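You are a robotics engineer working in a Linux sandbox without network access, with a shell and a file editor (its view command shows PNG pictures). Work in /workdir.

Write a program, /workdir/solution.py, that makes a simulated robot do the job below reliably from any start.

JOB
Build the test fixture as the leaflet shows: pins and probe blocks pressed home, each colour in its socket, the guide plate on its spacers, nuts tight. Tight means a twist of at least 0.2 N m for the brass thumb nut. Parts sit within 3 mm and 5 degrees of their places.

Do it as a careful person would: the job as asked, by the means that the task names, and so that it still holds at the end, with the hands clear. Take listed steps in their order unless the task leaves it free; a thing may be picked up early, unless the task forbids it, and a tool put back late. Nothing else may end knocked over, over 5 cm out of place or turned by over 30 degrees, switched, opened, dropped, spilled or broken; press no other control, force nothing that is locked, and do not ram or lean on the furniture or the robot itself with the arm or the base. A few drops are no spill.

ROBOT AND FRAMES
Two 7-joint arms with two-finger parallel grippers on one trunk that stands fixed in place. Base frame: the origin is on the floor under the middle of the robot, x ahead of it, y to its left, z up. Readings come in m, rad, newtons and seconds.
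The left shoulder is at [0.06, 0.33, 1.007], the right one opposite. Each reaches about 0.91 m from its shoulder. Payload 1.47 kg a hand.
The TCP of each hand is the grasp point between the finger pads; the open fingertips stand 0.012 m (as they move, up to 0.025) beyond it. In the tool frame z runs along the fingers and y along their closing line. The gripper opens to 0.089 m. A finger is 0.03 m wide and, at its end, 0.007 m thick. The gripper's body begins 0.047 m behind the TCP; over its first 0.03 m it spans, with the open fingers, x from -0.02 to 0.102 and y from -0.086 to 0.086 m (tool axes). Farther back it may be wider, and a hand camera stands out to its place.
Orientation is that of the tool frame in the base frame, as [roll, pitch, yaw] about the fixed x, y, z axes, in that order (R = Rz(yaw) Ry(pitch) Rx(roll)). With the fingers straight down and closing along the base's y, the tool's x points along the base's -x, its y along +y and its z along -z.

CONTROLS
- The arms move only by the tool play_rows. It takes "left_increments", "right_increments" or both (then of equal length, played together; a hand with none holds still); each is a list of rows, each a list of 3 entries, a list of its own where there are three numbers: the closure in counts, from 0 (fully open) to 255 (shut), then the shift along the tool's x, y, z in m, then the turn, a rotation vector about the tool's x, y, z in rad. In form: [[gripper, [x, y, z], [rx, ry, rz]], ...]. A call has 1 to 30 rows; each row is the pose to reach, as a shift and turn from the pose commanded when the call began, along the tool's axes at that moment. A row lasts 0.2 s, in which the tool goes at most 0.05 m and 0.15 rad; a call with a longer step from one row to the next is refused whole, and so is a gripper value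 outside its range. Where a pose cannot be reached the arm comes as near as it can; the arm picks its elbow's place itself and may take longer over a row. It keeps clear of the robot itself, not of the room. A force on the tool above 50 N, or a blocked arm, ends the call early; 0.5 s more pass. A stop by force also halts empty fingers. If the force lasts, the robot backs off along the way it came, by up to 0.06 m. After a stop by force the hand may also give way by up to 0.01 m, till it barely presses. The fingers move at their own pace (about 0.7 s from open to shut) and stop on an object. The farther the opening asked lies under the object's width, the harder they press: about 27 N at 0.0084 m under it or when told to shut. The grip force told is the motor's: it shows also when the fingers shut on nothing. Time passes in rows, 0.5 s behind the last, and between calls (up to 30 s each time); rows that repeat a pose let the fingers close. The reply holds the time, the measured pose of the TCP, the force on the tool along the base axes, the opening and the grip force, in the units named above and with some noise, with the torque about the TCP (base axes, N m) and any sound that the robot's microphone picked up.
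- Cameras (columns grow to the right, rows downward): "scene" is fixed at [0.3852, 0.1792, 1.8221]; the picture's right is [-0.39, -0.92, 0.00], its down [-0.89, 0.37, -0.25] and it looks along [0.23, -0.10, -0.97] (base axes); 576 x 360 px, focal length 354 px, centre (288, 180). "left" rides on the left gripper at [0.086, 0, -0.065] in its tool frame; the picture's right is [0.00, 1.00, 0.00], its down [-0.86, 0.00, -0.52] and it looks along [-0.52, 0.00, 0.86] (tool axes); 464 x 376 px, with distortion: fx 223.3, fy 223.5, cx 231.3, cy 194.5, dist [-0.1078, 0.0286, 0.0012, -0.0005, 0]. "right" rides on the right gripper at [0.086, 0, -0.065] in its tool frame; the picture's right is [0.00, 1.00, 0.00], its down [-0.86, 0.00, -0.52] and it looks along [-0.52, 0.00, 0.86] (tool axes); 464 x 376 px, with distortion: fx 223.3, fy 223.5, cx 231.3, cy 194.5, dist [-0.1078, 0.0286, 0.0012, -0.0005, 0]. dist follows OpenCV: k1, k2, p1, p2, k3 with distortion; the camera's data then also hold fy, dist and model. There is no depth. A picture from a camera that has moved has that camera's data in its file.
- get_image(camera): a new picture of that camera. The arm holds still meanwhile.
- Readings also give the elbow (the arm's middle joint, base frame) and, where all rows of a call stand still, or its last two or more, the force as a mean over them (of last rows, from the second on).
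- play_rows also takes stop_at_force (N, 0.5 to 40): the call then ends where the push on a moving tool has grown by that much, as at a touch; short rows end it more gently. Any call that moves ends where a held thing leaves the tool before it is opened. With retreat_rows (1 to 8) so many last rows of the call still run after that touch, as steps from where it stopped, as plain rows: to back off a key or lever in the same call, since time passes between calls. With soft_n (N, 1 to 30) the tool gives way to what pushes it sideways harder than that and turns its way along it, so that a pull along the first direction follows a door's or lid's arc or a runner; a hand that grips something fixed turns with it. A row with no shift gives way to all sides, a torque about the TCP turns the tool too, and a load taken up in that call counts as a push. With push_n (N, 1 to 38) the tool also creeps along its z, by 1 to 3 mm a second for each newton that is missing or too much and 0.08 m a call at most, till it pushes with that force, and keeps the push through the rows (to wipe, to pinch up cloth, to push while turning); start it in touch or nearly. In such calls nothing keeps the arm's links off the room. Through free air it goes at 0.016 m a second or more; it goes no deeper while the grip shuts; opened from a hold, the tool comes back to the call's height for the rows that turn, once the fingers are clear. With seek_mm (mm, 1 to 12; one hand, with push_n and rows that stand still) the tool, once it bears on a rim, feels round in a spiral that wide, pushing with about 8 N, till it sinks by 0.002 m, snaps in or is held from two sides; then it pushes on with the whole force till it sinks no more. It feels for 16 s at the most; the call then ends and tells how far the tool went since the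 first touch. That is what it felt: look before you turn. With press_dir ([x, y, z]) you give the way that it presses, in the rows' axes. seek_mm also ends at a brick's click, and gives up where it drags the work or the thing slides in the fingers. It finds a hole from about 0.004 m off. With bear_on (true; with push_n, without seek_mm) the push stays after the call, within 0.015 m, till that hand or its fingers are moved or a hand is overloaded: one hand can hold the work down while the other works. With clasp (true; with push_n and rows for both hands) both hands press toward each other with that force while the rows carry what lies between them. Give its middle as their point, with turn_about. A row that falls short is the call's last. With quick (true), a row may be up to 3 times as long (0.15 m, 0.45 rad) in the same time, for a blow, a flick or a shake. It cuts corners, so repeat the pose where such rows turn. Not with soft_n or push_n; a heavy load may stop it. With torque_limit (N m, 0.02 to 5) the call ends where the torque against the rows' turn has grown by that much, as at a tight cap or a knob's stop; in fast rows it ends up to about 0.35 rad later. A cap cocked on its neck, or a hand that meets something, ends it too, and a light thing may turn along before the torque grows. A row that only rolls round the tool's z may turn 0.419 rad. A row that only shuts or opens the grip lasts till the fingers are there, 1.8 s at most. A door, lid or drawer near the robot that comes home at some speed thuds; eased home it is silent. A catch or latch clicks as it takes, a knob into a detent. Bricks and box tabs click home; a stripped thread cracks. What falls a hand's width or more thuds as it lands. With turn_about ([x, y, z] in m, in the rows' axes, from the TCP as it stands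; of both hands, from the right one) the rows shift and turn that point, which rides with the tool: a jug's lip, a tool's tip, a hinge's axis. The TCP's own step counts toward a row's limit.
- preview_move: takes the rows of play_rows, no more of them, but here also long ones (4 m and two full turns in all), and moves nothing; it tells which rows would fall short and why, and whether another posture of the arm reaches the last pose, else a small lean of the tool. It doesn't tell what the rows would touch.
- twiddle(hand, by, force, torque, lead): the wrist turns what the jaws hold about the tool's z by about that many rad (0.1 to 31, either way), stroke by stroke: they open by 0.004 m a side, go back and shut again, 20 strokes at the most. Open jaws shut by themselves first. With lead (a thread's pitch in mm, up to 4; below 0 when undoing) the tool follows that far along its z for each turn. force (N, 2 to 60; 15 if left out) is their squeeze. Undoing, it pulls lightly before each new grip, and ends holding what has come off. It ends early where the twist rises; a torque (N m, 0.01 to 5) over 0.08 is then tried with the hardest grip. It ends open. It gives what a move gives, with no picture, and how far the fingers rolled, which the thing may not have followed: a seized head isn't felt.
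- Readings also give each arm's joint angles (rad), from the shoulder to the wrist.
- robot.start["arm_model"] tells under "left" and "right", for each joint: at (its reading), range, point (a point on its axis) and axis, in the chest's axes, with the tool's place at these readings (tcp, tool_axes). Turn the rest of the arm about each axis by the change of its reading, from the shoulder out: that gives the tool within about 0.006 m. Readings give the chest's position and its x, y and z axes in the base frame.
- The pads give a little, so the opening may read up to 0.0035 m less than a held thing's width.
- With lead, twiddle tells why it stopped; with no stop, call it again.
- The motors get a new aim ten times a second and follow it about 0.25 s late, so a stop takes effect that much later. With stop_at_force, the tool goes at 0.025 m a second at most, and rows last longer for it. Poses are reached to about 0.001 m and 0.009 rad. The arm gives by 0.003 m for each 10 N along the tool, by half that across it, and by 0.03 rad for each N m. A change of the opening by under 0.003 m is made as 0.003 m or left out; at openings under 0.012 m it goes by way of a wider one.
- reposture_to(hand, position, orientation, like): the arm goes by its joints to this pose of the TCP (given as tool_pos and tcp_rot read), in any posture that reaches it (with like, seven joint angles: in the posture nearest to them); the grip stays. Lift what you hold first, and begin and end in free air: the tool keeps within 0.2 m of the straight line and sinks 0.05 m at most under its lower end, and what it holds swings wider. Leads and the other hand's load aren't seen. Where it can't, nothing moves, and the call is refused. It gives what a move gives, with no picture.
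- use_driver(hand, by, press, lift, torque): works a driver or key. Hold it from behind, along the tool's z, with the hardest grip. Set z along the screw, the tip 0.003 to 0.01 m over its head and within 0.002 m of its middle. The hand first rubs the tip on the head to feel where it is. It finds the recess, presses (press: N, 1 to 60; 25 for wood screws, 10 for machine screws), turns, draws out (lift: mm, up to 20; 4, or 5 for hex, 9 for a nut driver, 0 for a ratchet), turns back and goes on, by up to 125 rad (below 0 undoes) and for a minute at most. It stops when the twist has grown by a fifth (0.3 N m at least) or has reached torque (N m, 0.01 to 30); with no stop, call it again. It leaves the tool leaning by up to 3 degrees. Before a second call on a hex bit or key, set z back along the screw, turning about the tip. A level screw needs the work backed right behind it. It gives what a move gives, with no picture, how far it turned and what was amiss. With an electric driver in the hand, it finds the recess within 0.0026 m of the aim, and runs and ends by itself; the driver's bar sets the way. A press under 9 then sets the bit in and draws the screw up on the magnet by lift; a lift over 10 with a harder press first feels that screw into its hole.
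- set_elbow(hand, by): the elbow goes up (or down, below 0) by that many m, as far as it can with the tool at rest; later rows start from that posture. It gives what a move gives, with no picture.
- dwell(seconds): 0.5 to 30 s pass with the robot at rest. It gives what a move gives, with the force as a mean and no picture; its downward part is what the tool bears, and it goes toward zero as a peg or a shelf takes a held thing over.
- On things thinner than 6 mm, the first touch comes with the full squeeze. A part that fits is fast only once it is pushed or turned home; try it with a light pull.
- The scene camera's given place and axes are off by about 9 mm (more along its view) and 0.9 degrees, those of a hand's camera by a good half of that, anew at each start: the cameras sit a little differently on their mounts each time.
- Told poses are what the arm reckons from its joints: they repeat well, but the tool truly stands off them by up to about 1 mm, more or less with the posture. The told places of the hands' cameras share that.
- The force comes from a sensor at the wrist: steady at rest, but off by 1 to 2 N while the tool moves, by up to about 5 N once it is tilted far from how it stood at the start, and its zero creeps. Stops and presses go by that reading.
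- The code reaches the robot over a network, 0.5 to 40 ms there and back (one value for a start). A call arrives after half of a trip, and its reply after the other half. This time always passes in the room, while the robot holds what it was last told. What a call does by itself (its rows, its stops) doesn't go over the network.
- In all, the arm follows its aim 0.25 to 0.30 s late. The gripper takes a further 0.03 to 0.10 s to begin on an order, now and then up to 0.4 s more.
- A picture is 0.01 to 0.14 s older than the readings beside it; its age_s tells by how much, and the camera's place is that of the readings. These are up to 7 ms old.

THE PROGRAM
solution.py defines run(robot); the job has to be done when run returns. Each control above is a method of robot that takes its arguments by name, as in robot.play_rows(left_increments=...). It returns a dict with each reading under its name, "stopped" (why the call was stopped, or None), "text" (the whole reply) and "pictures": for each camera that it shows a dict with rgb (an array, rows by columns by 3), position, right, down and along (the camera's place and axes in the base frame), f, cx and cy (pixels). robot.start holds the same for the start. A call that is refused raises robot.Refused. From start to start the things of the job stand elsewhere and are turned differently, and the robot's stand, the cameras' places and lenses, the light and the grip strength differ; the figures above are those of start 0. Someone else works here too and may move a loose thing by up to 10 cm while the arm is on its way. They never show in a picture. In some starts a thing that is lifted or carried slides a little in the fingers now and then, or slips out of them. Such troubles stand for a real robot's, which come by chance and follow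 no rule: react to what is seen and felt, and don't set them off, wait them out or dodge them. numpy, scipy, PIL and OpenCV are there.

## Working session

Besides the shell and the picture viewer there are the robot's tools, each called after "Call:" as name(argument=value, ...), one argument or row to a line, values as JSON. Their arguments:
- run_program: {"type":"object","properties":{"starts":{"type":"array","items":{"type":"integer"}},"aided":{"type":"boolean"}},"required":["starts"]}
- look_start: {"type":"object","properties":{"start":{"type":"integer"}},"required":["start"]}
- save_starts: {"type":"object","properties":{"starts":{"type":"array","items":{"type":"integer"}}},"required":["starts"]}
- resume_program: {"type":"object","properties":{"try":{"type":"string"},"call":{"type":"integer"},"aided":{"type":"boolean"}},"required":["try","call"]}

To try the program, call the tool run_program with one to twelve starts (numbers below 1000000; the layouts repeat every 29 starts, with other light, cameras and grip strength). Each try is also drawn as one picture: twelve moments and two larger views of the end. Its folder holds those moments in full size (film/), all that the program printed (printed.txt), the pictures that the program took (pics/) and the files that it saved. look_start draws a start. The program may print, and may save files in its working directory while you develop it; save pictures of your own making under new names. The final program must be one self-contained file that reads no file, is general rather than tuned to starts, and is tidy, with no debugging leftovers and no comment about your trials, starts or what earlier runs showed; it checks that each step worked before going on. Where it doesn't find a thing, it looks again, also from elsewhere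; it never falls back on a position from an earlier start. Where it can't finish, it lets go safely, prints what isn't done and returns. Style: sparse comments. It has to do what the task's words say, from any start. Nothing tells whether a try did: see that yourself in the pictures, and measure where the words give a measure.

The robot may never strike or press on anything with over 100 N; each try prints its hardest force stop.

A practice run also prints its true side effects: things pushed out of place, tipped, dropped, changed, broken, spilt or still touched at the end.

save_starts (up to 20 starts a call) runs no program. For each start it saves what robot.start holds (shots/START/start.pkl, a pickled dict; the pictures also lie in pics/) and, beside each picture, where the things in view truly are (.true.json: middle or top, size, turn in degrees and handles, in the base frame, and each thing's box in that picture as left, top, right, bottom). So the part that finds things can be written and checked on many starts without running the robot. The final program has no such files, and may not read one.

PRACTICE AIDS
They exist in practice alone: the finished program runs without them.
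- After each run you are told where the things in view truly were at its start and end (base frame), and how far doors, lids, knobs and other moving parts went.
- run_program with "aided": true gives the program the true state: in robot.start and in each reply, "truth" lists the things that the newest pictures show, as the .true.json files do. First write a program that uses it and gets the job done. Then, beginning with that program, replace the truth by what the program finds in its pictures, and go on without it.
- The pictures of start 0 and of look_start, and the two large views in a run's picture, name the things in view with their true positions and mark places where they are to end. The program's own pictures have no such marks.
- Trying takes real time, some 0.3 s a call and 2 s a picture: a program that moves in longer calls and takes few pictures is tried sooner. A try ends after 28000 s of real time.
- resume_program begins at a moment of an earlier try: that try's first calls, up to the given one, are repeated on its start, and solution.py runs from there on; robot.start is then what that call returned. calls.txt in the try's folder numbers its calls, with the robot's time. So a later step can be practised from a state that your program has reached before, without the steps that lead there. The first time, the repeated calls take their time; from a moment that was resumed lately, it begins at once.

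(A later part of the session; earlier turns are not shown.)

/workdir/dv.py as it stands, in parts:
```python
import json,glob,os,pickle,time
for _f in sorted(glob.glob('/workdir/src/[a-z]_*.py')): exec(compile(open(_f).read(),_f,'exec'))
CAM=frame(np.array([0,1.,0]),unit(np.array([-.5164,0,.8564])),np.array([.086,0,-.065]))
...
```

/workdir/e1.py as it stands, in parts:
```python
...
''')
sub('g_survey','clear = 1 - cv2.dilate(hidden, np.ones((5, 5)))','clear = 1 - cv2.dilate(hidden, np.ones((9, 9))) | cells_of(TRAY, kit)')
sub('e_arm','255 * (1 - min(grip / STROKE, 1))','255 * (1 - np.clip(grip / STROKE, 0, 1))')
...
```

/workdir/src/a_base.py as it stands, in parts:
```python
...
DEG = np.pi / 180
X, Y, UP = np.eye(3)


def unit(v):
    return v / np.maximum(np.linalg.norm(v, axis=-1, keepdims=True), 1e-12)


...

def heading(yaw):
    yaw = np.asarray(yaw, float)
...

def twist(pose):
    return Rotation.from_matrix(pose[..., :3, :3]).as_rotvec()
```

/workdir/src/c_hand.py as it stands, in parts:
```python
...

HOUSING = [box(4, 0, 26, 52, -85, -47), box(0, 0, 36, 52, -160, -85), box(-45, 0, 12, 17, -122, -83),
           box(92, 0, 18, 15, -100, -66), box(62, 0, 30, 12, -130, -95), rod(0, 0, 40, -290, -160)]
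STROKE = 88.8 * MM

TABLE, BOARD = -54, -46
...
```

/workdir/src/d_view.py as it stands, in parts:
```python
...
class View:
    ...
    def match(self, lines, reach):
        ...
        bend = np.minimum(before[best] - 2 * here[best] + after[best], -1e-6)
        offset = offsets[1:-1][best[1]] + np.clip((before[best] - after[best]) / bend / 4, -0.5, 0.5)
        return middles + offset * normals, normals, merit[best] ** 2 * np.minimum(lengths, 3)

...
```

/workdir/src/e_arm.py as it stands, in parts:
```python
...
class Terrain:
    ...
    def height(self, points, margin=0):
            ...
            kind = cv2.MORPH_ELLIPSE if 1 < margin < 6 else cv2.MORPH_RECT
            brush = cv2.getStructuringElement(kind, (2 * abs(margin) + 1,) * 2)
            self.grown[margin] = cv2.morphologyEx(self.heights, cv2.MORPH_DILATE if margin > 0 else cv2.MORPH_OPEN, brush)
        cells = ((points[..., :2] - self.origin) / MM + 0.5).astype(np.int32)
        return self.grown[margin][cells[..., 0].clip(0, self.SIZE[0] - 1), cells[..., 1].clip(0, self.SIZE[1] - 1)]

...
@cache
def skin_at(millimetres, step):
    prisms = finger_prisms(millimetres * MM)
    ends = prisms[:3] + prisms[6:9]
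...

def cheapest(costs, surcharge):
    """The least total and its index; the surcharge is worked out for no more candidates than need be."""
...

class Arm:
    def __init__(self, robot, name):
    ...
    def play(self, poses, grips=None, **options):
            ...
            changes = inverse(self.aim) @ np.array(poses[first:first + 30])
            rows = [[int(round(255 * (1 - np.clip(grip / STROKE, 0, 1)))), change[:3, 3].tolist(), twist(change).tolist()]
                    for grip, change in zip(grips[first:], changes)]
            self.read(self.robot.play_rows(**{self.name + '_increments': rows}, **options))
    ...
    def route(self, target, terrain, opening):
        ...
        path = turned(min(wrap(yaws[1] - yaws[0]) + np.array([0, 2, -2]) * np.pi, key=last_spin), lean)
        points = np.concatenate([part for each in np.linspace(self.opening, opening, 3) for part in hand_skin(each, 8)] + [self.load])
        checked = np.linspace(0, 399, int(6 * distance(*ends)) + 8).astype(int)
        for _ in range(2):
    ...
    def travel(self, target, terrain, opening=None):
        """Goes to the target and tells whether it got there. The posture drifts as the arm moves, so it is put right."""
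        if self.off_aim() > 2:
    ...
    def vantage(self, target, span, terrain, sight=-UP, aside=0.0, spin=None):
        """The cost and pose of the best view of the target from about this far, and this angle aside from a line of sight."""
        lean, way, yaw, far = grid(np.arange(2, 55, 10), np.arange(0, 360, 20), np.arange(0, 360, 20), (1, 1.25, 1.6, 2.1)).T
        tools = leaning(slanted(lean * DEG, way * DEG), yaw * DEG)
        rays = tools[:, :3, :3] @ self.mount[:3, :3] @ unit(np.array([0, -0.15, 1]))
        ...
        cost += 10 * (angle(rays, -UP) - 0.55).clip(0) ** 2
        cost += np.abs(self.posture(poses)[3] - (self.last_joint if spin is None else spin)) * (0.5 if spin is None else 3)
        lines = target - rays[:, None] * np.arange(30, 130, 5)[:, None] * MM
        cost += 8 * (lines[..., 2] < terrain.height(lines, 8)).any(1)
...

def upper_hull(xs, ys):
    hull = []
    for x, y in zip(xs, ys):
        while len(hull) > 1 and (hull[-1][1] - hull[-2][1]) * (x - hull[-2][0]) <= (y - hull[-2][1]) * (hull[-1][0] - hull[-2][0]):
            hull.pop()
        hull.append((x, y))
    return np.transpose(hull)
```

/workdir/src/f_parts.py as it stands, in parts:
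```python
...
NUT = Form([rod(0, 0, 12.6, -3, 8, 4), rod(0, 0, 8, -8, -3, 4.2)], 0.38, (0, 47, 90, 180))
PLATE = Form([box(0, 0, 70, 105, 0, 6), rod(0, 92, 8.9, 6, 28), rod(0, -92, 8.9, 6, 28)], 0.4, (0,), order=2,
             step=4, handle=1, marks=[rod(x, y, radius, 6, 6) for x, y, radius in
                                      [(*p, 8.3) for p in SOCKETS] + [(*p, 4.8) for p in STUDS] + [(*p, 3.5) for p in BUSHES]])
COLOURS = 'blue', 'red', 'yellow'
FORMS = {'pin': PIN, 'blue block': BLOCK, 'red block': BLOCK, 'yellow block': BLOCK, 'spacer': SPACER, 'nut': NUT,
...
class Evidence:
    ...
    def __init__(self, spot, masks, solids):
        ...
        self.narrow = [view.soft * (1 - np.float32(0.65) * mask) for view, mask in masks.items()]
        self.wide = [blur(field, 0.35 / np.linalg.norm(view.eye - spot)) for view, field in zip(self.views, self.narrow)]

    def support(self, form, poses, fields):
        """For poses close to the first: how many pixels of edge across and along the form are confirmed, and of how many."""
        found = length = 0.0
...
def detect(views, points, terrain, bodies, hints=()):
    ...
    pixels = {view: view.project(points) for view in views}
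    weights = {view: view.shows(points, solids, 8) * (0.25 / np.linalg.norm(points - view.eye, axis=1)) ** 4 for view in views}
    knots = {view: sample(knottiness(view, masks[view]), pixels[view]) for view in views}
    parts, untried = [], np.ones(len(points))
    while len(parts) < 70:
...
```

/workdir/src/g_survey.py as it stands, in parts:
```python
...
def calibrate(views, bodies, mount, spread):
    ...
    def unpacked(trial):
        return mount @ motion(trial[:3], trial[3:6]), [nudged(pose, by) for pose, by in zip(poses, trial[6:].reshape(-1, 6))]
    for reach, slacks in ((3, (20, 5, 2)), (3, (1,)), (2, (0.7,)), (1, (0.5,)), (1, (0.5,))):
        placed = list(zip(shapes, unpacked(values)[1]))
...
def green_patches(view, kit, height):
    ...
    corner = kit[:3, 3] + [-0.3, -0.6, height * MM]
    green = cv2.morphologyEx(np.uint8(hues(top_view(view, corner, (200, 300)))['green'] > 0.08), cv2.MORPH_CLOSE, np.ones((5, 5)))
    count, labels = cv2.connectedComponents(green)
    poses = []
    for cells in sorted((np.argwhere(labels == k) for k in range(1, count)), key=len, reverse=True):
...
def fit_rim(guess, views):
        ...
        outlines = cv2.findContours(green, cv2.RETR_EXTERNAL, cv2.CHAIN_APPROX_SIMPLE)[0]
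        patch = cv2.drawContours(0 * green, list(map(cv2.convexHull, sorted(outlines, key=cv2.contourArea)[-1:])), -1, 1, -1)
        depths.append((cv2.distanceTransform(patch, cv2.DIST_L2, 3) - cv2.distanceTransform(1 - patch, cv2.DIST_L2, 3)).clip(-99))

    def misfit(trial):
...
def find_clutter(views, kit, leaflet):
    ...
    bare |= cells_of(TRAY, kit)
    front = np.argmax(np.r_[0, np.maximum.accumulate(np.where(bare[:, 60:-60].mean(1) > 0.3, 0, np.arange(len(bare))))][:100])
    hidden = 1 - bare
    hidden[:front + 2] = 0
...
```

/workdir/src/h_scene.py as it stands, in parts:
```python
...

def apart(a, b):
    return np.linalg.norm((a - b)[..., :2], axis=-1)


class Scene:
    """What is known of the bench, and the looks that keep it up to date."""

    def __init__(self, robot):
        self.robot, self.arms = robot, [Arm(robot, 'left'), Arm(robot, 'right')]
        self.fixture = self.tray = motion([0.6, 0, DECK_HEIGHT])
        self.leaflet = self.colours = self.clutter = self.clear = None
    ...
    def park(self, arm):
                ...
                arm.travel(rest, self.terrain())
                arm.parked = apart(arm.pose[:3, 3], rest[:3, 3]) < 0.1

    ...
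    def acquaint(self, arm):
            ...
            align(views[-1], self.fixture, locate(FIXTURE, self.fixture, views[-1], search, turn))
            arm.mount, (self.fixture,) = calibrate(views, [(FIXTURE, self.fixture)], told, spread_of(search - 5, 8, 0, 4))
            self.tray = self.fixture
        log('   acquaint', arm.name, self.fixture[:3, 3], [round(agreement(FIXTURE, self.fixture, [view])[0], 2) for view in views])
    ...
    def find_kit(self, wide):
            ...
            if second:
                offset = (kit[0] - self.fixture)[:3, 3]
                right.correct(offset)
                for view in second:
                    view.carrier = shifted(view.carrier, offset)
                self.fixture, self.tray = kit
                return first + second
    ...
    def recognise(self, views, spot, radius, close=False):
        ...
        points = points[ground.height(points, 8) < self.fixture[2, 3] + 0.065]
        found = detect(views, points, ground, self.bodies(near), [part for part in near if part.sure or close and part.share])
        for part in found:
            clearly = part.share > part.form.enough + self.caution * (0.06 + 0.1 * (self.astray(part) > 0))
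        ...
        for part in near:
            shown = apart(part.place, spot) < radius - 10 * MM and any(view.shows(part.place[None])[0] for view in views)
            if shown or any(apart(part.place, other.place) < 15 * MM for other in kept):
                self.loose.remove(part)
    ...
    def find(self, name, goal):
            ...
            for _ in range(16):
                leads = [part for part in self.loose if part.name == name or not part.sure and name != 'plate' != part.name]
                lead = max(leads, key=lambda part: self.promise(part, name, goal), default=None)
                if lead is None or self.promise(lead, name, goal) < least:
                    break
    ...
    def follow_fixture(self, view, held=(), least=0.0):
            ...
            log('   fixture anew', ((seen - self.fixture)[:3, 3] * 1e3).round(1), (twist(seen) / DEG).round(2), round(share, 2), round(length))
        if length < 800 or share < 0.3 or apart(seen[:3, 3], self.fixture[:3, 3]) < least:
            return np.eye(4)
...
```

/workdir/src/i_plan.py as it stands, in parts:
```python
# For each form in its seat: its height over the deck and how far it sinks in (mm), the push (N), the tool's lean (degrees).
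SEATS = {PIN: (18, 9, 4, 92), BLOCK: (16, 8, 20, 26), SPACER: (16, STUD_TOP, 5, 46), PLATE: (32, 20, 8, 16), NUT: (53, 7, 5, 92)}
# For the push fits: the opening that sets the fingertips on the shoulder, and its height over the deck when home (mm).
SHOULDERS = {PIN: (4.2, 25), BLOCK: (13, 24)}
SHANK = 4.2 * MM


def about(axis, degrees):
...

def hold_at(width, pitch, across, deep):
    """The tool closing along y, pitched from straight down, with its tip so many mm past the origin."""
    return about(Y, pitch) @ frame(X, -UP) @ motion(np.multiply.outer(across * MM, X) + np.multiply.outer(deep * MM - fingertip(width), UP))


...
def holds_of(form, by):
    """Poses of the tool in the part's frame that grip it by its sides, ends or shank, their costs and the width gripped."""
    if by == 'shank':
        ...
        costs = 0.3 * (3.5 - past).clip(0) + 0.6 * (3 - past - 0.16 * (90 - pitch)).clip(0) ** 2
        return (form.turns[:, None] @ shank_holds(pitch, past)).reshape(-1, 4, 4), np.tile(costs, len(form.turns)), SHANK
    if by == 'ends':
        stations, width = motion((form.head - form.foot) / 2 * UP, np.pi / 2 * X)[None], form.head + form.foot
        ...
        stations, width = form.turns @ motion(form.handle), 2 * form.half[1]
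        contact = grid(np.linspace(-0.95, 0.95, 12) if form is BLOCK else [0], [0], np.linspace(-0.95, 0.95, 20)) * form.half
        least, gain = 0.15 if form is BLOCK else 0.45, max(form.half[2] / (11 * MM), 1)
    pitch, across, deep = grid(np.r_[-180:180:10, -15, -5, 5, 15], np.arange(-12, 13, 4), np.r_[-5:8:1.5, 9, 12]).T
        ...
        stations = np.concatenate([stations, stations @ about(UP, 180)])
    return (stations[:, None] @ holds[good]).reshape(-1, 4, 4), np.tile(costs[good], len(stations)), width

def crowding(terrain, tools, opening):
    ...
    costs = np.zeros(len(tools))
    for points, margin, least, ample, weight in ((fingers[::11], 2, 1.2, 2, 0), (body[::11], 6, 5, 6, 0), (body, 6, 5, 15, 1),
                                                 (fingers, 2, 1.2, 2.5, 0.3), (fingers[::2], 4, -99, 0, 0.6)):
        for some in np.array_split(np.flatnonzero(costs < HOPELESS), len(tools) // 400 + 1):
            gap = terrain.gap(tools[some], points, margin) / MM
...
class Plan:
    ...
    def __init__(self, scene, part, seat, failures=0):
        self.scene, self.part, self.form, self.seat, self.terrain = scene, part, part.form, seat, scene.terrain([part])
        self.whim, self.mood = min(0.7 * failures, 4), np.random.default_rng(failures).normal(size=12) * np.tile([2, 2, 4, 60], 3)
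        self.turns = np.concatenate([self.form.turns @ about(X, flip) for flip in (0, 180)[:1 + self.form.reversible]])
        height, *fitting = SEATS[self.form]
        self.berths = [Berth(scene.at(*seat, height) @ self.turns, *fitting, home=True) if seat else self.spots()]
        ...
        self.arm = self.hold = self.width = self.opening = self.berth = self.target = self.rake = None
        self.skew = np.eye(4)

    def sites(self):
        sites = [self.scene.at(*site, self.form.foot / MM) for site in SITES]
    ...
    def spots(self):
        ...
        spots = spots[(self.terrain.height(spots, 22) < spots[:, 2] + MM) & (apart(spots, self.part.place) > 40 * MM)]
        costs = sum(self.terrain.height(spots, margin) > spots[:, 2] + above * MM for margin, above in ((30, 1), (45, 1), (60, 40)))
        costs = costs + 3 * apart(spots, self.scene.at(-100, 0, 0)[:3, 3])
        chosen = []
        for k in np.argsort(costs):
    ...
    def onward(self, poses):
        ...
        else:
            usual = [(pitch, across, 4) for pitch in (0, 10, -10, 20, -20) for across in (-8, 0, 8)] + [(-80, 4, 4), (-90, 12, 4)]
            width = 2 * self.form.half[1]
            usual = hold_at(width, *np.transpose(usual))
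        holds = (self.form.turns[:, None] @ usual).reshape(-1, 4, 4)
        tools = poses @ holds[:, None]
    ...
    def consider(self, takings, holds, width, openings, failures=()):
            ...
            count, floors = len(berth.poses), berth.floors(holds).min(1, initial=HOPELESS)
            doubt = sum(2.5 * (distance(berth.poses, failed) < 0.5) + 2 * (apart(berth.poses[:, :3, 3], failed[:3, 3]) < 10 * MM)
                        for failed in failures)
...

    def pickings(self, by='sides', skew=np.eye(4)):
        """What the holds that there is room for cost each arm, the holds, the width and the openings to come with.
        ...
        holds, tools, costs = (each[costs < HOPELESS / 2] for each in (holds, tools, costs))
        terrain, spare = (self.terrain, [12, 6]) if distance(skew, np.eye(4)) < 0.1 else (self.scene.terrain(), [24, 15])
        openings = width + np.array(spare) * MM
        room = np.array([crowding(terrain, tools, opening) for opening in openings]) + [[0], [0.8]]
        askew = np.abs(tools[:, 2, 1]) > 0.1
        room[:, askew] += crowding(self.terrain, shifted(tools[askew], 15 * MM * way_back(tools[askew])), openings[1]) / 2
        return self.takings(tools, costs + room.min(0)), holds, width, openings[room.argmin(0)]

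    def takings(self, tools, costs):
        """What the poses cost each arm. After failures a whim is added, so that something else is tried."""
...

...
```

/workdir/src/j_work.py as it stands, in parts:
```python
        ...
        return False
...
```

```bash
cd /workdir; cat > /tmp/e3.py <<'E'
import sys; sys.path.insert(0,'/workdir')
from ed import *
sub('e_arm',"""            brush = cv2.getStructuringElement(kind, (2 * abs(margin) + 1,) * 2)
            self.grown[margin] = cv2.morphologyEx(self.heights, cv2.MORPH_DILATE if margin > 0 else cv2.MORPH_OPEN, brush)
""","""            brush = cv2.getStructuringElement(kind, (2 * abs(margin) + 1,) * 2)
            operation = cv2.MORPH_DILATE if margin > 0 else cv2.MORPH_OPEN
            self.grown[margin] = cv2.morphologyEx(self.heights, operation, brush)
""")
sub('e_arm',"""            rows = [[int(round(255 * (1 - np.clip(grip / STROKE, 0, 1)))), change[:3, 3].tolist(), twist(change).tolist()]
""","""            rows = [[closure(grip), change[:3, 3].tolist(), twist(change).tolist()]
""")
sub('c_hand',"""STROKE = 88.8 * MM
""","""

def closure(opening):
    return int(round(255 * (1 - np.clip(opening / STROKE, 0, 1))))


@cache
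def skin_at(millimetres, step):
    prisms = finger_prisms(millimetres * MM)
    ends = prisms[:3] + prisms[6:9]
    return Shape(ends, 50).skin(step * MM), Shape([p for p in prisms if p not in ends] + HOUSING, 50).skin(14 * MM)


def hand_skin(opening, step):
    \"\"\"Points on the fingers, `step` mm apart, and on the rest of the hand.\"\"\"
    return skin_at(round(opening / MM), step)


# ---- The kit, in mm from the middle of the fixture's deck
""")
between('e_arm','@cache\ndef skin_at','def cheapest','')
s=open('src/c_hand.py').read()
i=s.index('HOUSING = '); j=s.index('\n\ndef closure')
s='# ---- The hand, in its tool frame\n\nSTROKE = 88.8 * MM\n'+s[i:j]+'\n\n'+s[:i].rstrip('\n')+'\n'+s[j:]
open('src/c_hand.py','w').write(s)
sub('e_arm',"""        points = np.concatenate([part for each in np.linspace(self.opening, opening, 3) for part in hand_skin(each, 8)] + [self.load])
""","""        skins = [skin for each in np.linspace(self.opening, opening, 3) for skin in hand_skin(each, 8)]
        points = np.concatenate(skins + [self.load])
""")
sub('e_arm','"""Goes to the target and tells whether it got there. The posture drifts as the arm moves, so it is put right."""','"""Goes to the target, putting a drifted posture right, and tells whether it got there."""')
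sub('e_arm','''"""The cost and pose of the best view of the target from about this far, and this angle aside from a line of sight."""
        lean, way, yaw, far = grid(np.arange(2, 55, 10), np.arange(0, 360, 20), np.arange(0, 360, 20), (1, 1.25, 1.6, 2.1)).T
''','''"""The cost and pose of the best view of the target from about this far, at an angle aside from a sight line."""
        around = np.arange(0, 360, 20)
        lean, way, yaw, far = grid(np.arange(2, 55, 10), around, around, (1, 1.25, 1.6, 2.1)).T
''')
sub('e_arm',"""        cost += np.abs(self.posture(poses)[3] - (self.last_joint if spin is None else spin)) * (0.5 if spin is None else 3)
""","""        spin, weight = (self.last_joint, 0.5) if spin is None else (spin, 3)
        cost += weight * np.abs(self.posture(poses)[3] - spin)
""")
between('e_arm','\n\ndef upper_hull',None,'')
sub('e_arm','class Arm:','''def upper_hull(xs, ys):
    hull = []
    for point in xs + 1j * ys:
        while len(hull) > 1 and ((point - hull[-2]) / (hull[-1] - hull[-2])).imag >= 0:
            hull.pop()
        hull.append(point)
    return np.real(hull), np.imag(hull)


class Arm:''')
sub('f_parts',"""PLATE = Form([box(0, 0, 70, 105, 0, 6), rod(0, 92, 8.9, 6, 28), rod(0, -92, 8.9, 6, 28)], 0.4, (0,), order=2,
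             step=4, handle=1, marks=[rod(x, y, radius, 6, 6) for x, y, radius in
                                      [(*p, 8.3) for p in SOCKETS] + [(*p, 4.8) for p in STUDS] + [(*p, 3.5) for p in BUSHES]])
""","""HOLES = [rod(x, y, size, 6, 6) for places, size in ((SOCKETS, 8.3), (STUDS, 4.8), (BUSHES, 3.5)) for x, y in places]
PLATE = Form([box(0, 0, 70, 105, 0, 6), rod(0, 92, 8.9, 6, 28), rod(0, -92, 8.9, 6, 28)], 0.4, (0,), order=2,
             step=4, handle=1, marks=HOLES)
""")
sub('f_parts',"""        self.wide = [blur(field, 0.35 / np.linalg.norm(view.eye - spot)) for view, field in zip(self.views, self.narrow)]
""","""        self.wide = [blur(field, 0.35 / np.linalg.norm(view.eye - spot)) for view, field in zip(masks, self.narrow)]
""")
sub('f_parts','"""For poses close to the first: how many pixels of edge across and along the form are confirmed, and of how many."""','"""For poses close to the first: the confirmed and the whole length of the edges across and along the form."""')
sub('f_parts',"""    weights = {view: view.shows(points, solids, 8) * (0.25 / np.linalg.norm(points - view.eye, axis=1)) ** 4 for view in views}
""","""    weights = {view: view.shows(points, solids, 8) * (0.25 / np.linalg.norm(points - view.eye, axis=1)) ** 4
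               for view in views}
""")
sub('g_survey',"""        return mount @ motion(trial[:3], trial[3:6]), [nudged(pose, by) for pose, by in zip(poses, trial[6:].reshape(-1, 6))]
""","""        camera, *nudges = trial.reshape(-1, 6)
        return mount @ motion(camera[:3], camera[3:]), list(map(nudged, poses, nudges))
""")
sub('g_survey',"""    green = cv2.morphologyEx(np.uint8(hues(top_view(view, corner, (200, 300)))['green'] > 0.08), cv2.MORPH_CLOSE, np.ones((5, 5)))
    count, labels = cv2.connectedComponents(green)
""","""    green = np.uint8(hues(top_view(view, corner, (200, 300)))['green'] > 0.08)
    count, labels = cv2.connectedComponents(cv2.morphologyEx(green, cv2.MORPH_CLOSE, np.ones((5, 5))))
""")
sub('g_survey',"""        patch = cv2.drawContours(0 * green, list(map(cv2.convexHull, sorted(outlines, key=cv2.contourArea)[-1:])), -1, 1, -1)
        depths.append((cv2.distanceTransform(patch, cv2.DIST_L2, 3) - cv2.distanceTransform(1 - patch, cv2.DIST_L2, 3)).clip(-99))
""","""        largest = [cv2.convexHull(outline) for outline in sorted(outlines, key=cv2.contourArea)[-1:]]
        patch = cv2.drawContours(0 * green, largest, -1, 1, -1)
        inside, outside = (cv2.distanceTransform(mask, cv2.DIST_L2, 3) for mask in (patch, 1 - patch))
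        depths.append((inside - outside).clip(-99))
""")
sub('g_survey',"""    front = np.argmax(np.r_[0, np.maximum.accumulate(np.where(bare[:, 60:-60].mean(1) > 0.3, 0, np.arange(len(bare))))][:100])
""","""    front = np.flatnonzero(bare[:99, 60:-60].mean(1) <= 0.3).max(initial=-1) + 1
""")
sub('h_scene',"""            arm.mount, (self.fixture,) = calibrate(views, [(FIXTURE, self.fixture)], told, spread_of(search - 5, 8, 0, 4))
""","""            arm.mount, (self.fixture,) = calibrate(views, self.bodies()[:1], told, spread_of(search - 5, 8, 0, 4))
""")
sub('h_scene',"""        found = detect(views, points, ground, self.bodies(near), [part for part in near if part.sure or close and part.share])
""","""        hints = [part for part in near if part.sure or close and part.share]
        found = detect(views, points, ground, self.bodies(near), hints)
""")
sub('h_scene',"""            shown = apart(part.place, spot) < radius - 10 * MM and any(view.shows(part.place[None])[0] for view in views)
            if shown or any(""","""            shown = apart(part.place, spot) < radius - 10 * MM and any(v.shows(part.place[None])[0] for v in views)
            if shown or any(""")
sub('h_scene',"""                leads = [part for part in self.loose if part.name == name or not part.sure and name != 'plate' != part.name]
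""","""                leads = [part for part in self.loose
                         if part.name == name or not part.sure and 'plate' not in (name, part.name)]
""")
sub('i_plan',"""# For each form in its seat: its height over the deck and how far it sinks in (mm), the push (N), the tool's lean (degrees).
SEATS = {PIN: (18, 9, 4, 92), BLOCK: (16, 8, 20, 26), SPACER: (16, STUD_TOP, 5, 46), PLATE: (32, 20, 8, 16), NUT: (53, 7, 5, 92)}
# For the push fits: the opening that sets the fingertips on the shoulder, and its height over the deck when home (mm).
""","""# ---- Planning a move

# A form in its seat: height over the deck (mm), how far it sinks in (mm), the push (N), the tool's most lean (degrees).
SEATS = {PIN: (18, 9, 4, 92), BLOCK: (16, 8, 20, 26), SPACER: (16, STUD_TOP, 5, 46), PLATE: (32, 20, 8, 16),
         NUT: (53, 7, 5, 92)}
# A push fit's shoulder: the opening that sets the fingertips on it, and its height over the deck when home (mm).
""")
sub('i_plan',"""    return about(Y, pitch) @ frame(X, -UP) @ motion(np.multiply.outer(across * MM, X) + np.multiply.outer(deep * MM - fingertip(width), UP))
""","""    shift = np.multiply.outer(across * MM, X) + np.multiply.outer(deep * MM - fingertip(width), UP)
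    return about(Y, pitch) @ frame(X, -UP) @ motion(shift)
""")
sub('i_plan','"""Poses of the tool in the part\'s frame that grip it by its sides, ends or shank, their costs and the width gripped."""','"""Tool poses in the part\'s frame that grip it by its sides, ends or shank, their costs and the width gripped."""')
sub('i_plan',"""        return (form.turns[:, None] @ shank_holds(pitch, past)).reshape(-1, 4, 4), np.tile(costs, len(form.turns)), SHANK
""","""        return pairings(form.turns, shank_holds(pitch, past)), np.tile(costs, len(form.turns)), SHANK
""")
sub('i_plan',"(stations[:, None] @ holds[good]).reshape(-1, 4, 4)","pairings(stations, holds[good])")
sub('i_plan',"(self.form.turns[:, None] @ usual).reshape(-1, 4, 4)","pairings(self.form.turns, usual)")
sub('j_work',"(shifted(scene.at(*seat, 0), height * UP) @ part.form.turns[:, None] @ holds).reshape(-1, 4, 4)","shifted(scene.at(*seat, 0), height * UP) @ pairings(part.form.turns, holds)")
sub('i_plan',"def hold_at(","""def pairings(poses, others):
    return (poses[:, None] @ others).reshape(-1, 4, 4)


def hold_at(""")
sub('i_plan',"""        contact = grid(np.linspace(-0.95, 0.95, 12) if form is BLOCK else [0], [0], np.linspace(-0.95, 0.95, 20)) * form.half
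""","""        breadth = np.linspace(-0.95, 0.95, 12) if form is BLOCK else [0]
        contact = grid(breadth, [0], np.linspace(-0.95, 0.95, 20)) * form.half
""")
sub('i_plan',"""    for points, margin, least, ample, weight in ((fingers[::11], 2, 1.2, 2, 0), (body[::11], 6, 5, 6, 0), (body, 6, 5, 15, 1),
                                                 (fingers, 2, 1.2, 2.5, 0.3), (fingers[::2], 4, -99, 0, 0.6)):
""","""    checks = [(fingers[::11], 2, 1.2, 2, 0), (body[::11], 6, 5, 6, 0),
              (body, 6, 5, 15, 1), (fingers, 2, 1.2, 2.5, 0.3), (fingers[::2], 4, -99, 0, 0.6)]
    for points, margin, least, ample, weight in checks:
""")
sub('i_plan',"""        self.scene, self.part, self.form, self.seat, self.terrain = scene, part, part.form, seat, scene.terrain([part])
        self.whim, self.mood = min(0.7 * failures, 4), np.random.default_rng(failures).normal(size=12) * np.tile([2, 2, 4, 60], 3)
""","""        self.scene, self.part, self.form, self.seat, self.terrain = scene, part, part.form, seat, scene.terrain([part])
        self.scatter = min(0.7 * failures, 4)
        self.waves = np.random.default_rng(failures).normal(size=12) * np.tile([2, 2, 4, 60], 3)
""")
sub('i_plan','After failures a whim is added, so that something else is tried."""\n        costs = costs + self.whim * (1 + np.sin(tools[:, :3].reshape(-1, 12) @ self.mood))','After failures the costs are scattered, so that another is tried."""\n        costs = costs + self.scatter * (1 + np.sin(tools[:, :3].reshape(-1, 12) @ self.waves))')
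sub('i_plan',"""        costs = sum(self.terrain.height(spots, margin) > spots[:, 2] + above * MM for margin, above in ((30, 1), (45, 1), (60, 40)))
""","""        costs = sum(self.terrain.height(spots, margin) > spots[:, 2] + above * MM
                    for margin, above in ((30, 1), (45, 1), (60, 40)))
""")
sub('i_plan',"""            usual = [(pitch, across, 4) for pitch in (0, 10, -10, 20, -20) for across in (-8, 0, 8)] + [(-80, 4, 4), (-90, 12, 4)]
            width = 2 * self.form.half[1]
            usual = hold_at(width, *np.transpose(usual))
""","""            width = 2 * self.form.half[1]
            usual = hold_at(width, *np.r_[grid((0, 10, -10, 20, -20), (-8, 0, 8), [4]), [(-80, 4, 4), (-90, 12, 4)]].T)
""")
between('i_plan',"            doubt = sum(2.5","    def pickings","""            doubt = sum(2.5 * (distance(berth.poses, failed) < 0.5) + 2 * (offset(berth.poses, failed) < 10 * MM)
                        for failed in failures)
            for arm, taking in takings.items():
                usable = np.argsort(taking + floors)[:min((taking + floors < self.cost).sum(), 120000 // (count + 1))]
                cameras = [(poses @ holds[usable, None])[..., :3, 0] for poses in (self.part.pose, berth.poses)]
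                totals = taking[usable, None] + berth.efforts(arm, holds[usable]) + doubt + 0.15 * angle(*cameras)

                def surcharge(some):
                    return self.room(berth.poses[some % count] @ holds[usable[some // count]], width)
                cost, best = cheapest(np.where(totals < self.cost, totals, HOPELESS).ravel(), surcharge)
                if cost < self.cost:
                    chosen = usable[best // count]
                    self.cost, self.arm, self.berth, self.target = cost, arm, berth, berth.poses[best % count]
                    self.hold, self.opening, self.width = holds[chosen], openings[chosen], width

""")
between('h_scene','def apart(a, b):','class Scene:','')
sub('a_base','def heading(yaw):','''def apart(a, b):
    """The level distance between places."""
    return np.linalg.norm((a - b)[..., :2], axis=-1)


def heading(yaw):''')
sub('a_base','def twist(pose):','''def offset(a, b):
    return apart(a[..., :3, 3], b[..., :3, 3])


def twist(pose):''')
sub('h_scene',"""                offset = (kit[0] - self.fixture)[:3, 3]
                right.correct(offset)
                for view in second:
                    view.carrier = shifted(view.carrier, offset)
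""","""                bias = (kit[0] - self.fixture)[:3, 3]
                right.correct(bias)
                for view in second:
                    view.carrier = shifted(view.carrier, bias)
""")
sub('d_view',"""        offset = offsets[1:-1][best[1]] + np.clip((before[best] - after[best]) / bend / 4, -0.5, 0.5)
        return middles + offset * normals,""","""        shift = offsets[1:-1][best[1]] + np.clip((before[best] - after[best]) / bend / 4, -0.5, 0.5)
        return middles + shift * normals,""")
sub('h_scene',"apart(arm.pose[:3, 3], rest[:3, 3])","offset(arm.pose, rest)")
sub('h_scene',"apart(seen[:3, 3], self.fixture[:3, 3])","offset(seen, self.fixture)")
sub('j_work',"apart(tool.T[3], arm.pose.T[3])","offset(tool, arm.pose)")
sub('j_work',"""        if arrived and distance(arm.aim, view.carrier) < 0.5 > distance(planned, tool) and apart(planned.T[3], tool.T[3]) < 6 * MM:
""","""        as_planned = distance(planned, tool) < 0.5 and offset(planned, tool) < 6 * MM
        if arrived and as_planned and distance(arm.aim, view.carrier) < 0.5:
""")
sub('i_plan',"""        terrain, spare = (self.terrain, [12, 6]) if distance(skew, np.eye(4)) < 0.1 else (self.scene.terrain(), [24, 15])
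""","""        terrain, spare = (self.terrain, [12, 6]) if skew is SQUARELY else (self.scene.terrain(), [24, 15])
""")
sub('i_plan',"""        room[:, askew] += crowding(self.terrain, shifted(tools[askew], 15 * MM * way_back(tools[askew])), openings[1]) / 2
""","""        on_the_way = shifted(tools[askew], 15 * MM * way_back(tools[askew]))
        room[:, askew] += crowding(self.terrain, on_the_way, openings[1]) / 2
""")
sub('i_plan',"SHANK = 4.2 * MM\n","SHANK = 4.2 * MM\nSQUARELY = np.eye(4)\n")
sub('i_plan',"self.skew = np.eye(4)\n\n","self.skew = SQUARELY\n\n")
sub('i_plan',"skew=np.eye(4)","skew=SQUARELY")
sub('i_plan',"inverse(part.pose) @ starts[best], np.eye(4)","inverse(part.pose) @ starts[best], SQUARELY")
between('i_plan',"    def choose(self):",None,'''    def grips(self):
        """The ways to grip the part: an extra cost, what it is gripped by, and the skew."""
        up, faces = self.part.pose[2, :3], ['shank'] * (self.form is PIN) + ['sides']
        if self.form is PLATE:
            return [(0, 'sides', SQUARELY)]
        skews = [(0, SQUARELY)] + [(extra, about(up, turn)) for extra, turn in ((4, 15), (4, -15), (6, 30), (6, -30))]
        off_tray = self.part.place[2] < self.terrain.board + 3 * MM  # a pin that escapes there may roll off the table
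        ways = [(extra + 6 * (by == 'shank' and off_tray), by, skew) for extra, skew in skews for by in faces]
        if self.form is BLOCK and abs(up[2]) < 0.5:
            ways += [(7, 'sides', shifted(about(UP, roll), 2.5 * MM * up)) for roll in (20, -20)]
        return ways + [(9 if self.form is BLOCK else 5, 'ends', SQUARELY)]

    def choose(self):
        for extra, by, skew in self.grips():
            best = self.cost
            room = skew is SQUARELY or self.terrain.gap(self.part.pose @ skew, self.form.skin, 0) > -3 * MM
            if room and extra + 3 < best:
                takings, holds, width, openings = self.pickings(by, skew)
                if len(holds):
                    self.consider({arm: taking + extra for arm, taking in takings.items()}, holds, width, openings)
                self.skew = skew if self.cost < best else self.skew
        if self.cost > 20 and self.form is not PLATE:
            list(self.each_berth(0))
            self.consider_rakes()
        return self
''')
sub('i_plan',"""        gaps = np.array([terrain.gap(shifted(part.pose, share * shifts), self.form.skin, 1) for share in np.linspace(0, 1, 7)])
""","""        gaps = np.array([terrain.gap(shifted(part.pose, step * shifts / 6), self.form.skin, 1) for step in range(7)])
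""")
sub('i_plan',"""        gains = np.minimum(self.onward(ends) + 40 * length, 20 + 80 * (afar - afar.min())) + 1500 * (gaps[0] - gaps.min(0) - MM).clip(0)
        gains += sum(""","""        costs = np.minimum(self.onward(ends) + 40 * length, 20 + 80 * (afar - afar.min()))
        costs += 1500 * (gaps[0] - gaps.min(0) - MM).clip(0)
        costs += sum(""")
sub('i_plan',"gains += 30 *","costs += 30 *")
sub('i_plan',"(10 + gains +","(10 + costs +")
sub('j_work',"""    seen = fit(part.shape, part.pose, [inside], (8, 5, 3, 2, 1), spread_of(1.5, 0.15, 1.5 if part.form.square else 3, 2))
""","""    spread = spread_of(1.5, 0.15, 1.5 if part.form.square else 3, 2)
    seen = fit(part.shape, part.pose, [inside], (8, 5, 3, 2, 1), spread)
""")
sub('j_work','"""Takes steps of a push (N) and a sway along x and y (mm) around the tool pose, till a snap or this height over it."""','"""Takes steps of a push (N) and a sway (mm) around the tool pose, till a snap or this height over that pose."""')
sub('j_work',"""                options.append((4 / (last - first) + 0.4 / step + 0.2 * arm.parked + 0.03 * abs(pitch), arm, hold, first, last, step))
""","""                cost = 4 / (last - first) + 0.4 / step + 0.2 * arm.parked + 0.03 * abs(pitch)
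                options.append((cost, arm, hold, first, last, step))
""")
sub('j_work',"""            rows = [arm.aim, *paced(straight(arm.aim, tool(turn))), *map(tool, between(turn, first)), tool(first), tool(first)]
""","""            rows = [arm.aim, *paced(straight(arm.aim, tool(turn))), *map(tool, [*between(turn, first), first, first])]
""")
sub('j_work',"""    blocks = [(colour + ' block', socket) for colour in COLOURS for socket, shown in zip(SOCKETS, colours) if shown == colour]
""","""    blocks = [(colour + ' block', socket) for colour in COLOURS for socket, shown in zip(SOCKETS, colours)
              if shown == colour]
""")
for f,h in (('b_shape','Shapes'),('d_view','Pictures'),('e_arm','Moving an arm'),('f_parts','Recognising the loose parts'),('g_survey','Finding the large things'),('h_scene','Keeping track of the bench'),('j_work','Handling the parts')):
    s=open(f'src/{f}.py').read(); open(f'src/{f}.py','w').write(f'# ---- {h}\n\n'+s)
sub('a_base','X, Y, UP = np.eye(3)\n\n\n','X, Y, UP = np.eye(3)\n\n\n# ---- Vectors and poses (4 x 4 matrices), singly or in arrays\n\n')
sub('j_work','def carry_out(scene, plan):','# ---- The job\n\ndef carry_out(scene, plan):')
sub('h_scene',"motion([0.6, 0, DECK_HEIGHT])","motion([0.6, 0, DECK_HEIGHT])  # where to look first")
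E
python3 /tmp/e3.py; awk 'length>120 && !/^ *(log|keep)\(/ {print substr(FILENAME,5,3)":"FNR":"$0}' src/*.py; cat src/c_hand.py; cat q1.py; sed -n 1,30p dv.py
```

```text
# ---- The hand, in its tool frame

STROKE = 88.8 * MM
HOUSING = [box(4, 0, 26, 52, -85, -47), box(0, 0, 36, 52, -160, -85), box(-45, 0, 12, 17, -122, -83),
           box(92, 0, 18, 15, -100, -66), box(62, 0, 30, 12, -130, -95), rod(0, 0, 40, -290, -160)]


def fingertip(opening):
    return np.sqrt((55 * MM) ** 2 - (opening / 2 - 8.9 * MM) ** 2) - 30 * MM


def finger_prisms(opening):
    gap, tip = opening / 2 / MM, fingertip(opening) / MM
    prisms = []
    for side in (1, -1):
        prisms += [box(0, side * (gap + 3.3), 15, 3.3, tip - 41, tip),
                   box(0, side * (gap + 9.8), 8, 3.3, tip - 41, tip - 9.5),
                   box(0, side * (gap + 13), 14, 12, tip - 55, tip - 39)]
        for low, high, inner, outer in ((-42, tip - 55, 0.8 * gap, gap + 35), (-52, -42, 0.5 * gap, 0.9 * gap + 45),
                                        (-75, -52, 0, 0.7 * gap + 56)):
            prisms.append(box(0, side * (inner + outer) / 2, 14, (outer - inner) / 2, low, high))
    return prisms


def closure(opening):
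    return int(round(255 * (1 - np.clip(opening / STROKE, 0, 1))))


@cache
def skin_at(millimetres, step):
    prisms = finger_prisms(millimetres * MM)
    ends = prisms[:3] + prisms[6:9]
    return Shape(ends, 50).skin(step * MM), Shape([p for p in prisms if p not in ends] + HOUSING, 50).skin(14 * MM)


def hand_skin(opening, step):
    """Points on the fingers, `step` mm apart, and on the rest of the hand."""
    return skin_at(round(opening / MM), step)


# ---- The kit, in mm from the middle of the fixture's deck

TABLE, BOARD = -54, -46
SOCKETS = [(x, y) for x in (40, 0, -40) for y in (42, 0, -42)]
BUSHES = [(20, 70), (-20, -70)]
STUDS = [(57, -92), (-57, 92), (-57, -92), (57, 92)]
SITES = [(18, -90), (-18, 90)]
STUD_TOP, RAIL_TOP = 52, -34
FIXTURE = Shape([box(0, 0, 74.6, 109.6, BOARD, 0), box(-80, -58, 4, 27, -32, -17)]
                + [box(x, y, 9.7, 9.7, 0, 8, 6.9) for x, y in SOCKETS]
                + [rod(x, y, 7, 0, 10, 3.5) for x, y in BUSHES]
                + [rod(x, y, 3.9, 0, STUD_TOP) for x, y in STUDS], step=3,
                marks=[box(-67, 0, 4.1, 35.2, 0, 0)] + [rod(x, y, 2.5, 0, 0, 1) for x, y in grid((-68, 68), (-60, 60))])
TRAY = Shape([box(-20, 0, 159.5, 369.3, TABLE, BOARD)]
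             + [box(32.5 + x, y - 248, 11.6, 11.6, BOARD, -37, 6.7) for x, y in grid((-58, 0, 58), (-58, 0, 58))]
             + [box(-104.5, y, 8.6, 8.6, BOARD, -35.3, 3.7) for y in (-215.4, -280.4)]
             + [rod(-69.7, y, 3.7, BOARD, -37.6) for y in (167, 223, 279, 335)]
             + [box(55, y, 60, 4.5, BOARD, RAIL_TOP) for y in (236.5, 276.5)],
             step=4, marks=[box(-168, 0, 10.8, 75, BOARD, BOARD)])
LEAFLET_LEAN = 58 * DEG
DECK_HEIGHT = 0.8
SWEEP = (100, 60, -0.6), (90, 210, 0), (70, 350, 0.6), (-110, 340, 0.8), (-125, 200, 0), (-130, 60, -0.6)
PANEL_SCALE, PANEL_HEIGHT = 0.456, 47
PANEL = Shape([box(0, 0, 70 * PANEL_SCALE, 105 * PANEL_SCALE, 0, 0)],
              marks=[rod(x * PANEL_SCALE, y * PANEL_SCALE, 4, 0, 0) for x, y in SOCKETS])
LEAFLET = Shape([box(x, 107, 5, 215, -1, 0) for x in range(-50, 255, 10)], 500)
from dv import *
import sys,copy
STUCK=[]
def mkscene(n,seed=0):
    if os.path.exists(f'data/snap{n}.pkl'):
        sc=restore(f'data/snap{n}.pkl',None); known=[(p.name,p.pose,p.share) for p in sc.loose]; K=sc.fixture
    else:
        sc=Scene(FakeRobot()); K=true_kit(n); sc.fixture=sc.tray=K
        sc.leaflet=sc.at(215,-80,-7)@motion(0,-LEAFLET_LEAN*Y); known=pickle.load(open(f'data/s{n}.pkl','rb')) if os.path.exists(f'data/s{n}.pkl') else []
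    sc.mishaps=[]; sc.colours=[dict(b='blue',r='red',y='yellow')[c] for c in 'brbybrryy']
    T=json.load(open(f'shots/{n}/pics/000_scene.true.json'))['things']; rnd=np.random.default_rng(seed)
    sc.loose=[Part('plate',sc.at(55,256.3,-34))]; G=sc.terrain()
    for t in T:
        w=t['name'].split(); name=w[0]+' block' if w[-1]=='block' else w[-1]
        if name not in FORMS or name=='plate': continue
        c=np.array(t['centre']); f=FORMS[name]
        k=[p for nm,p,_ in known if nm==name and np.linalg.norm(p[:3,3]-c)<.012]
        if k: sc.loose.append(Part(name,k[0])); continue
        best=None
        for yaw in ([t['yaw']+180] if f is BLOCK and t['tilt']==90 else [])+list(rnd.uniform(0,360,30)):
            p=motion(c,Rotation.from_euler('ZY',[yaw,t['tilt']],degrees=True).as_rotvec())
            p=p@motion(-(f.head-f.foot)/2*UP); g=abs(G.gap(p,f.skin,0))
            if best is None or g<best[0]-.0007: best=g,p
        sc.loose.append(Part(name,G.rested(best[1],f.skin))); sc.loose[-1].guess=1
    nuts=sorted([(s,p) for nm,p,s in known if nm=='nut' and s>.5 and min(apart(p[:3,3],q.place) for q in sc.loose)>.018],key=lambda k:-k[0])
    sc.loose+=[Part('nut',p if p[2,2]>-.5 else motion(p[:3,3])) for s,p in nuts[:4]]
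    return sc
def go(n):
    sc=mkscene(n); out=[]; tt=0; moves=0; worst=0
    steps=[('pin',b) for b in BUSHES]+[(c+' block',s) for c in COLOURS for s,k in zip(SOCKETS,sc.colours) if k==c]+[('spacer',s) for s in STUDS]+[('plate',(0,0))]+[('nut',s) for s in STUDS]
    steps=steps[:int(os.environ.get('K',99))]
    def aside(scene,part):
        txt=f'   aside {part.name} {((part.place-sc.fixture[:3,3])*1e3).round()[:2]}'
        for k in range(3):
            P=Plan(scene,part,None).choose(); txt+=' '+describe(P,V)
            if P.arm is None: break
            if P.rake is None: part.pose=P.target; break
            part.pose=P.terrain.rested(shifted(part.pose,P.rake-5*MM*unit(P.rake)),part.form.skin)
        out.append(txt)
    import dv; dv.set_aside=aside; clear_ahead(sc,steps)
    for name,seat in steps:
        if not any(p.name==name for p in sc.loose): continue
        part=min([p for p in sc.loose if p.name==name],key=lambda p:apart(p.place,sc.at(*seat,0)[:3,3])); txt=''; odd=False
        where=((part.place-sc.fixture[:3,3])*1e3).round()[:2].astype(int).tolist()
        for k in range(6):
            t0=time.time(); P=Plan(sc,part,seat); ok=P.choose().arm; tt+=time.time()-t0
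            if not ok: txt+=f' STUCK'; odd=True; break
            for a in sc.arms: a.parked=a is not P.arm
            txt+=' '+describe(P,V); moves+=1
            if P.rake is not None: part.pose=P.terrain.rested(shifted(part.pose,P.rake-5*MM*unit(P.rake)),part.form.skin); txt+=str((P.rake[:2]*1e3).round()); odd=True; continue
            berth=P.berth; part.pose=P.target; odd|=P.cost>17 or berth.home and P.cost>7 or k>2
            if berth.home: break
        else: odd=True
        part.pose=sc.at(*seat,SEATS[part.form][0]-7.5*(name=='nut'))
        sc.loose.remove(part); sc.fitted.append(part)
        if odd or V: out.append('   '+'?'*hasattr(part,'guess')+f'{name} {where}->{seat}:{txt}')
    return '\n'.join([f'{n} {sc.fixture[:2,3]} moves {moves} cpu {tt:.0f} mem {__import__("resource").getrusage(0).ru_maxrss>>10}']+out)
V='v' in sys.argv
if __name__=='__main__':
    for n in sys.argv[1:]:
        if n!='v': print(go(int(n)),flush=True)
import json,glob,os,pickle,time
for _f in sorted(glob.glob('/workdir/src/[a-z]_*.py')): exec(compile(open(_f).read(),_f,'exec'))
CAM=frame(np.array([0,1.,0]),unit(np.array([-.5164,0,.8564])),np.array([.086,0,-.065]))
def loadpic(p):
    c=json.load(open(p+'.json')); c['rgb']=cv2.imread(p+'.png')[:,:,::-1].copy(); return c
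def draw(view,linesets,s=3,crop=None):
    im=cv2.resize(np.clip(view.rgb,0,255).astype(np.uint8)[:,:,::-1],None,fx=s,fy=s,interpolation=cv2.INTER_CUBIC)
    for k,lines in enumerate(linesets):
        if not len(lines): continue
        e=(view.project(lines.mean(1))+.5+.5j)*s-.5-.5j
        for a in e: cv2.circle(im,(int(a.real*16),int(a.imag*16)),12,[(255,0,255),(0,0,255),(0,255,0),(255,255,0)][k%4],-1,cv2.LINE_AA,4)
    if crop is not None:
        x0,y0,x1,y1=[int(c*s) for c in crop]; P=int(400*s); im=cv2.copyMakeBorder(im,P,P,P,P,0)[y0+P:y1+P,x0+P:x1+P]
    return im
def tile(ims,cols,dst):
    H=max(i.shape[0] for i in ims); W=max(i.shape[1] for i in ims)
    ims=[cv2.copyMakeBorder(i,0,H-i.shape[0],0,W-i.shape[1],0) for i in ims]
    while len(ims)%cols: ims.append(ims[0]*0)
    cv2.imwrite(dst,np.vstack([np.hstack(ims[i:i+cols]) for i in range(0,len(ims),cols)]))
np.set_printoptions(precision=2,suppress=True,linewidth=200)
def unpack(d):
    pic=dict(rgb=d['rgb'],f=d['focal'][0],fy=d['focal'][1],cx=d['centre'].real+.5,cy=d['centre'].imag+.5,dist=d['dist'])
    v=View(pic,d['carrier'],d['mount'],d['fingers'] and Shape(d['fingers'],50)); v.truth=d.get('truth'); v.arm=d.get('arm'); return v
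def load_survey(p):
    d=pickle.load(open(p,'rb')); return unpack(d['wide']),[unpack(v) for v in d['views']],d['kit'],d['start']
def truth_of(wide,views):
    out=[]
    for t in [t for v in [wide]+views for t in (v.truth or [])]:
        if not any(o['name']==t['name'] and np.linalg.norm(np.subtract(o['centre'],t['centre']))<.004 for o in out): out.append(t)
    return out
```

```bash
cd /workdir; sed -i "s#glob.glob('/workdir/src/\[a-z\]_\*.py')#glob.glob('/workdir/'+os.environ.get('SRC','src')+'/[a-z]_*.py')#" dv.py; (SRC=src_bak_039 T=560 ./lim.sh python3 q1.py v 12 > v/old12.txt 2>&1 &) ; T=560 ./lim.sh python3 q1.py v 12 > v/new12.txt 2>&1; sleep 5; diff v/old12.txt v/new12.txt; wc -l v/new12.txt; head -8 v/new12.txt
```

```text
1c1
< 12 [ 0.64 -0.07] moves 31 cpu 54 mem 197
---
> 12 [ 0.64 -0.07] moves 31 cpu 54 mem 196
21 v/new12.txt
12 [ 0.64 -0.07] moves 31 cpu 54 mem 196
   aside yellow block [ -19. -135.] rR8.1skew15[a80 x-12 d-0]
   aside red block [134. -93.] rR6.8skew15[a100 x-0 d4]
   pin [-9, -213]->(20, 70): rRAKE21.7[a90 x6 d-5t][-42. -11.] rR5.2[a90 x-24 d3] lG2.5[a86 x-25 d2]
   pin [-136, -235]->(-20, -70): rG2.7[a86 x-25 d2]
   blue block [24, -154]->(40, 42): rR10.1[a100 x4 d-4] rS4.3[a80 x-4 d4] rG0.5[a0 x-0 d5]
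   blue block [-72, -189]->(40, -42): rS4.1[a80 x-4 d4] rG0.5[a0 x-0 d5]
   blue block [-178, -186]->(0, 0): rS4.9[a80 x-4 d4] rG0.3[a0 x-0 d5]
```

```bash
cd /workdir; python3 build.py; python3 -c "import solution"; python3 build.py dev_tail.py dev_run.py; python3 -c "import solution"; rm -f log.txt kept.pkl
```

```text
1957 lines
2045 lines
```

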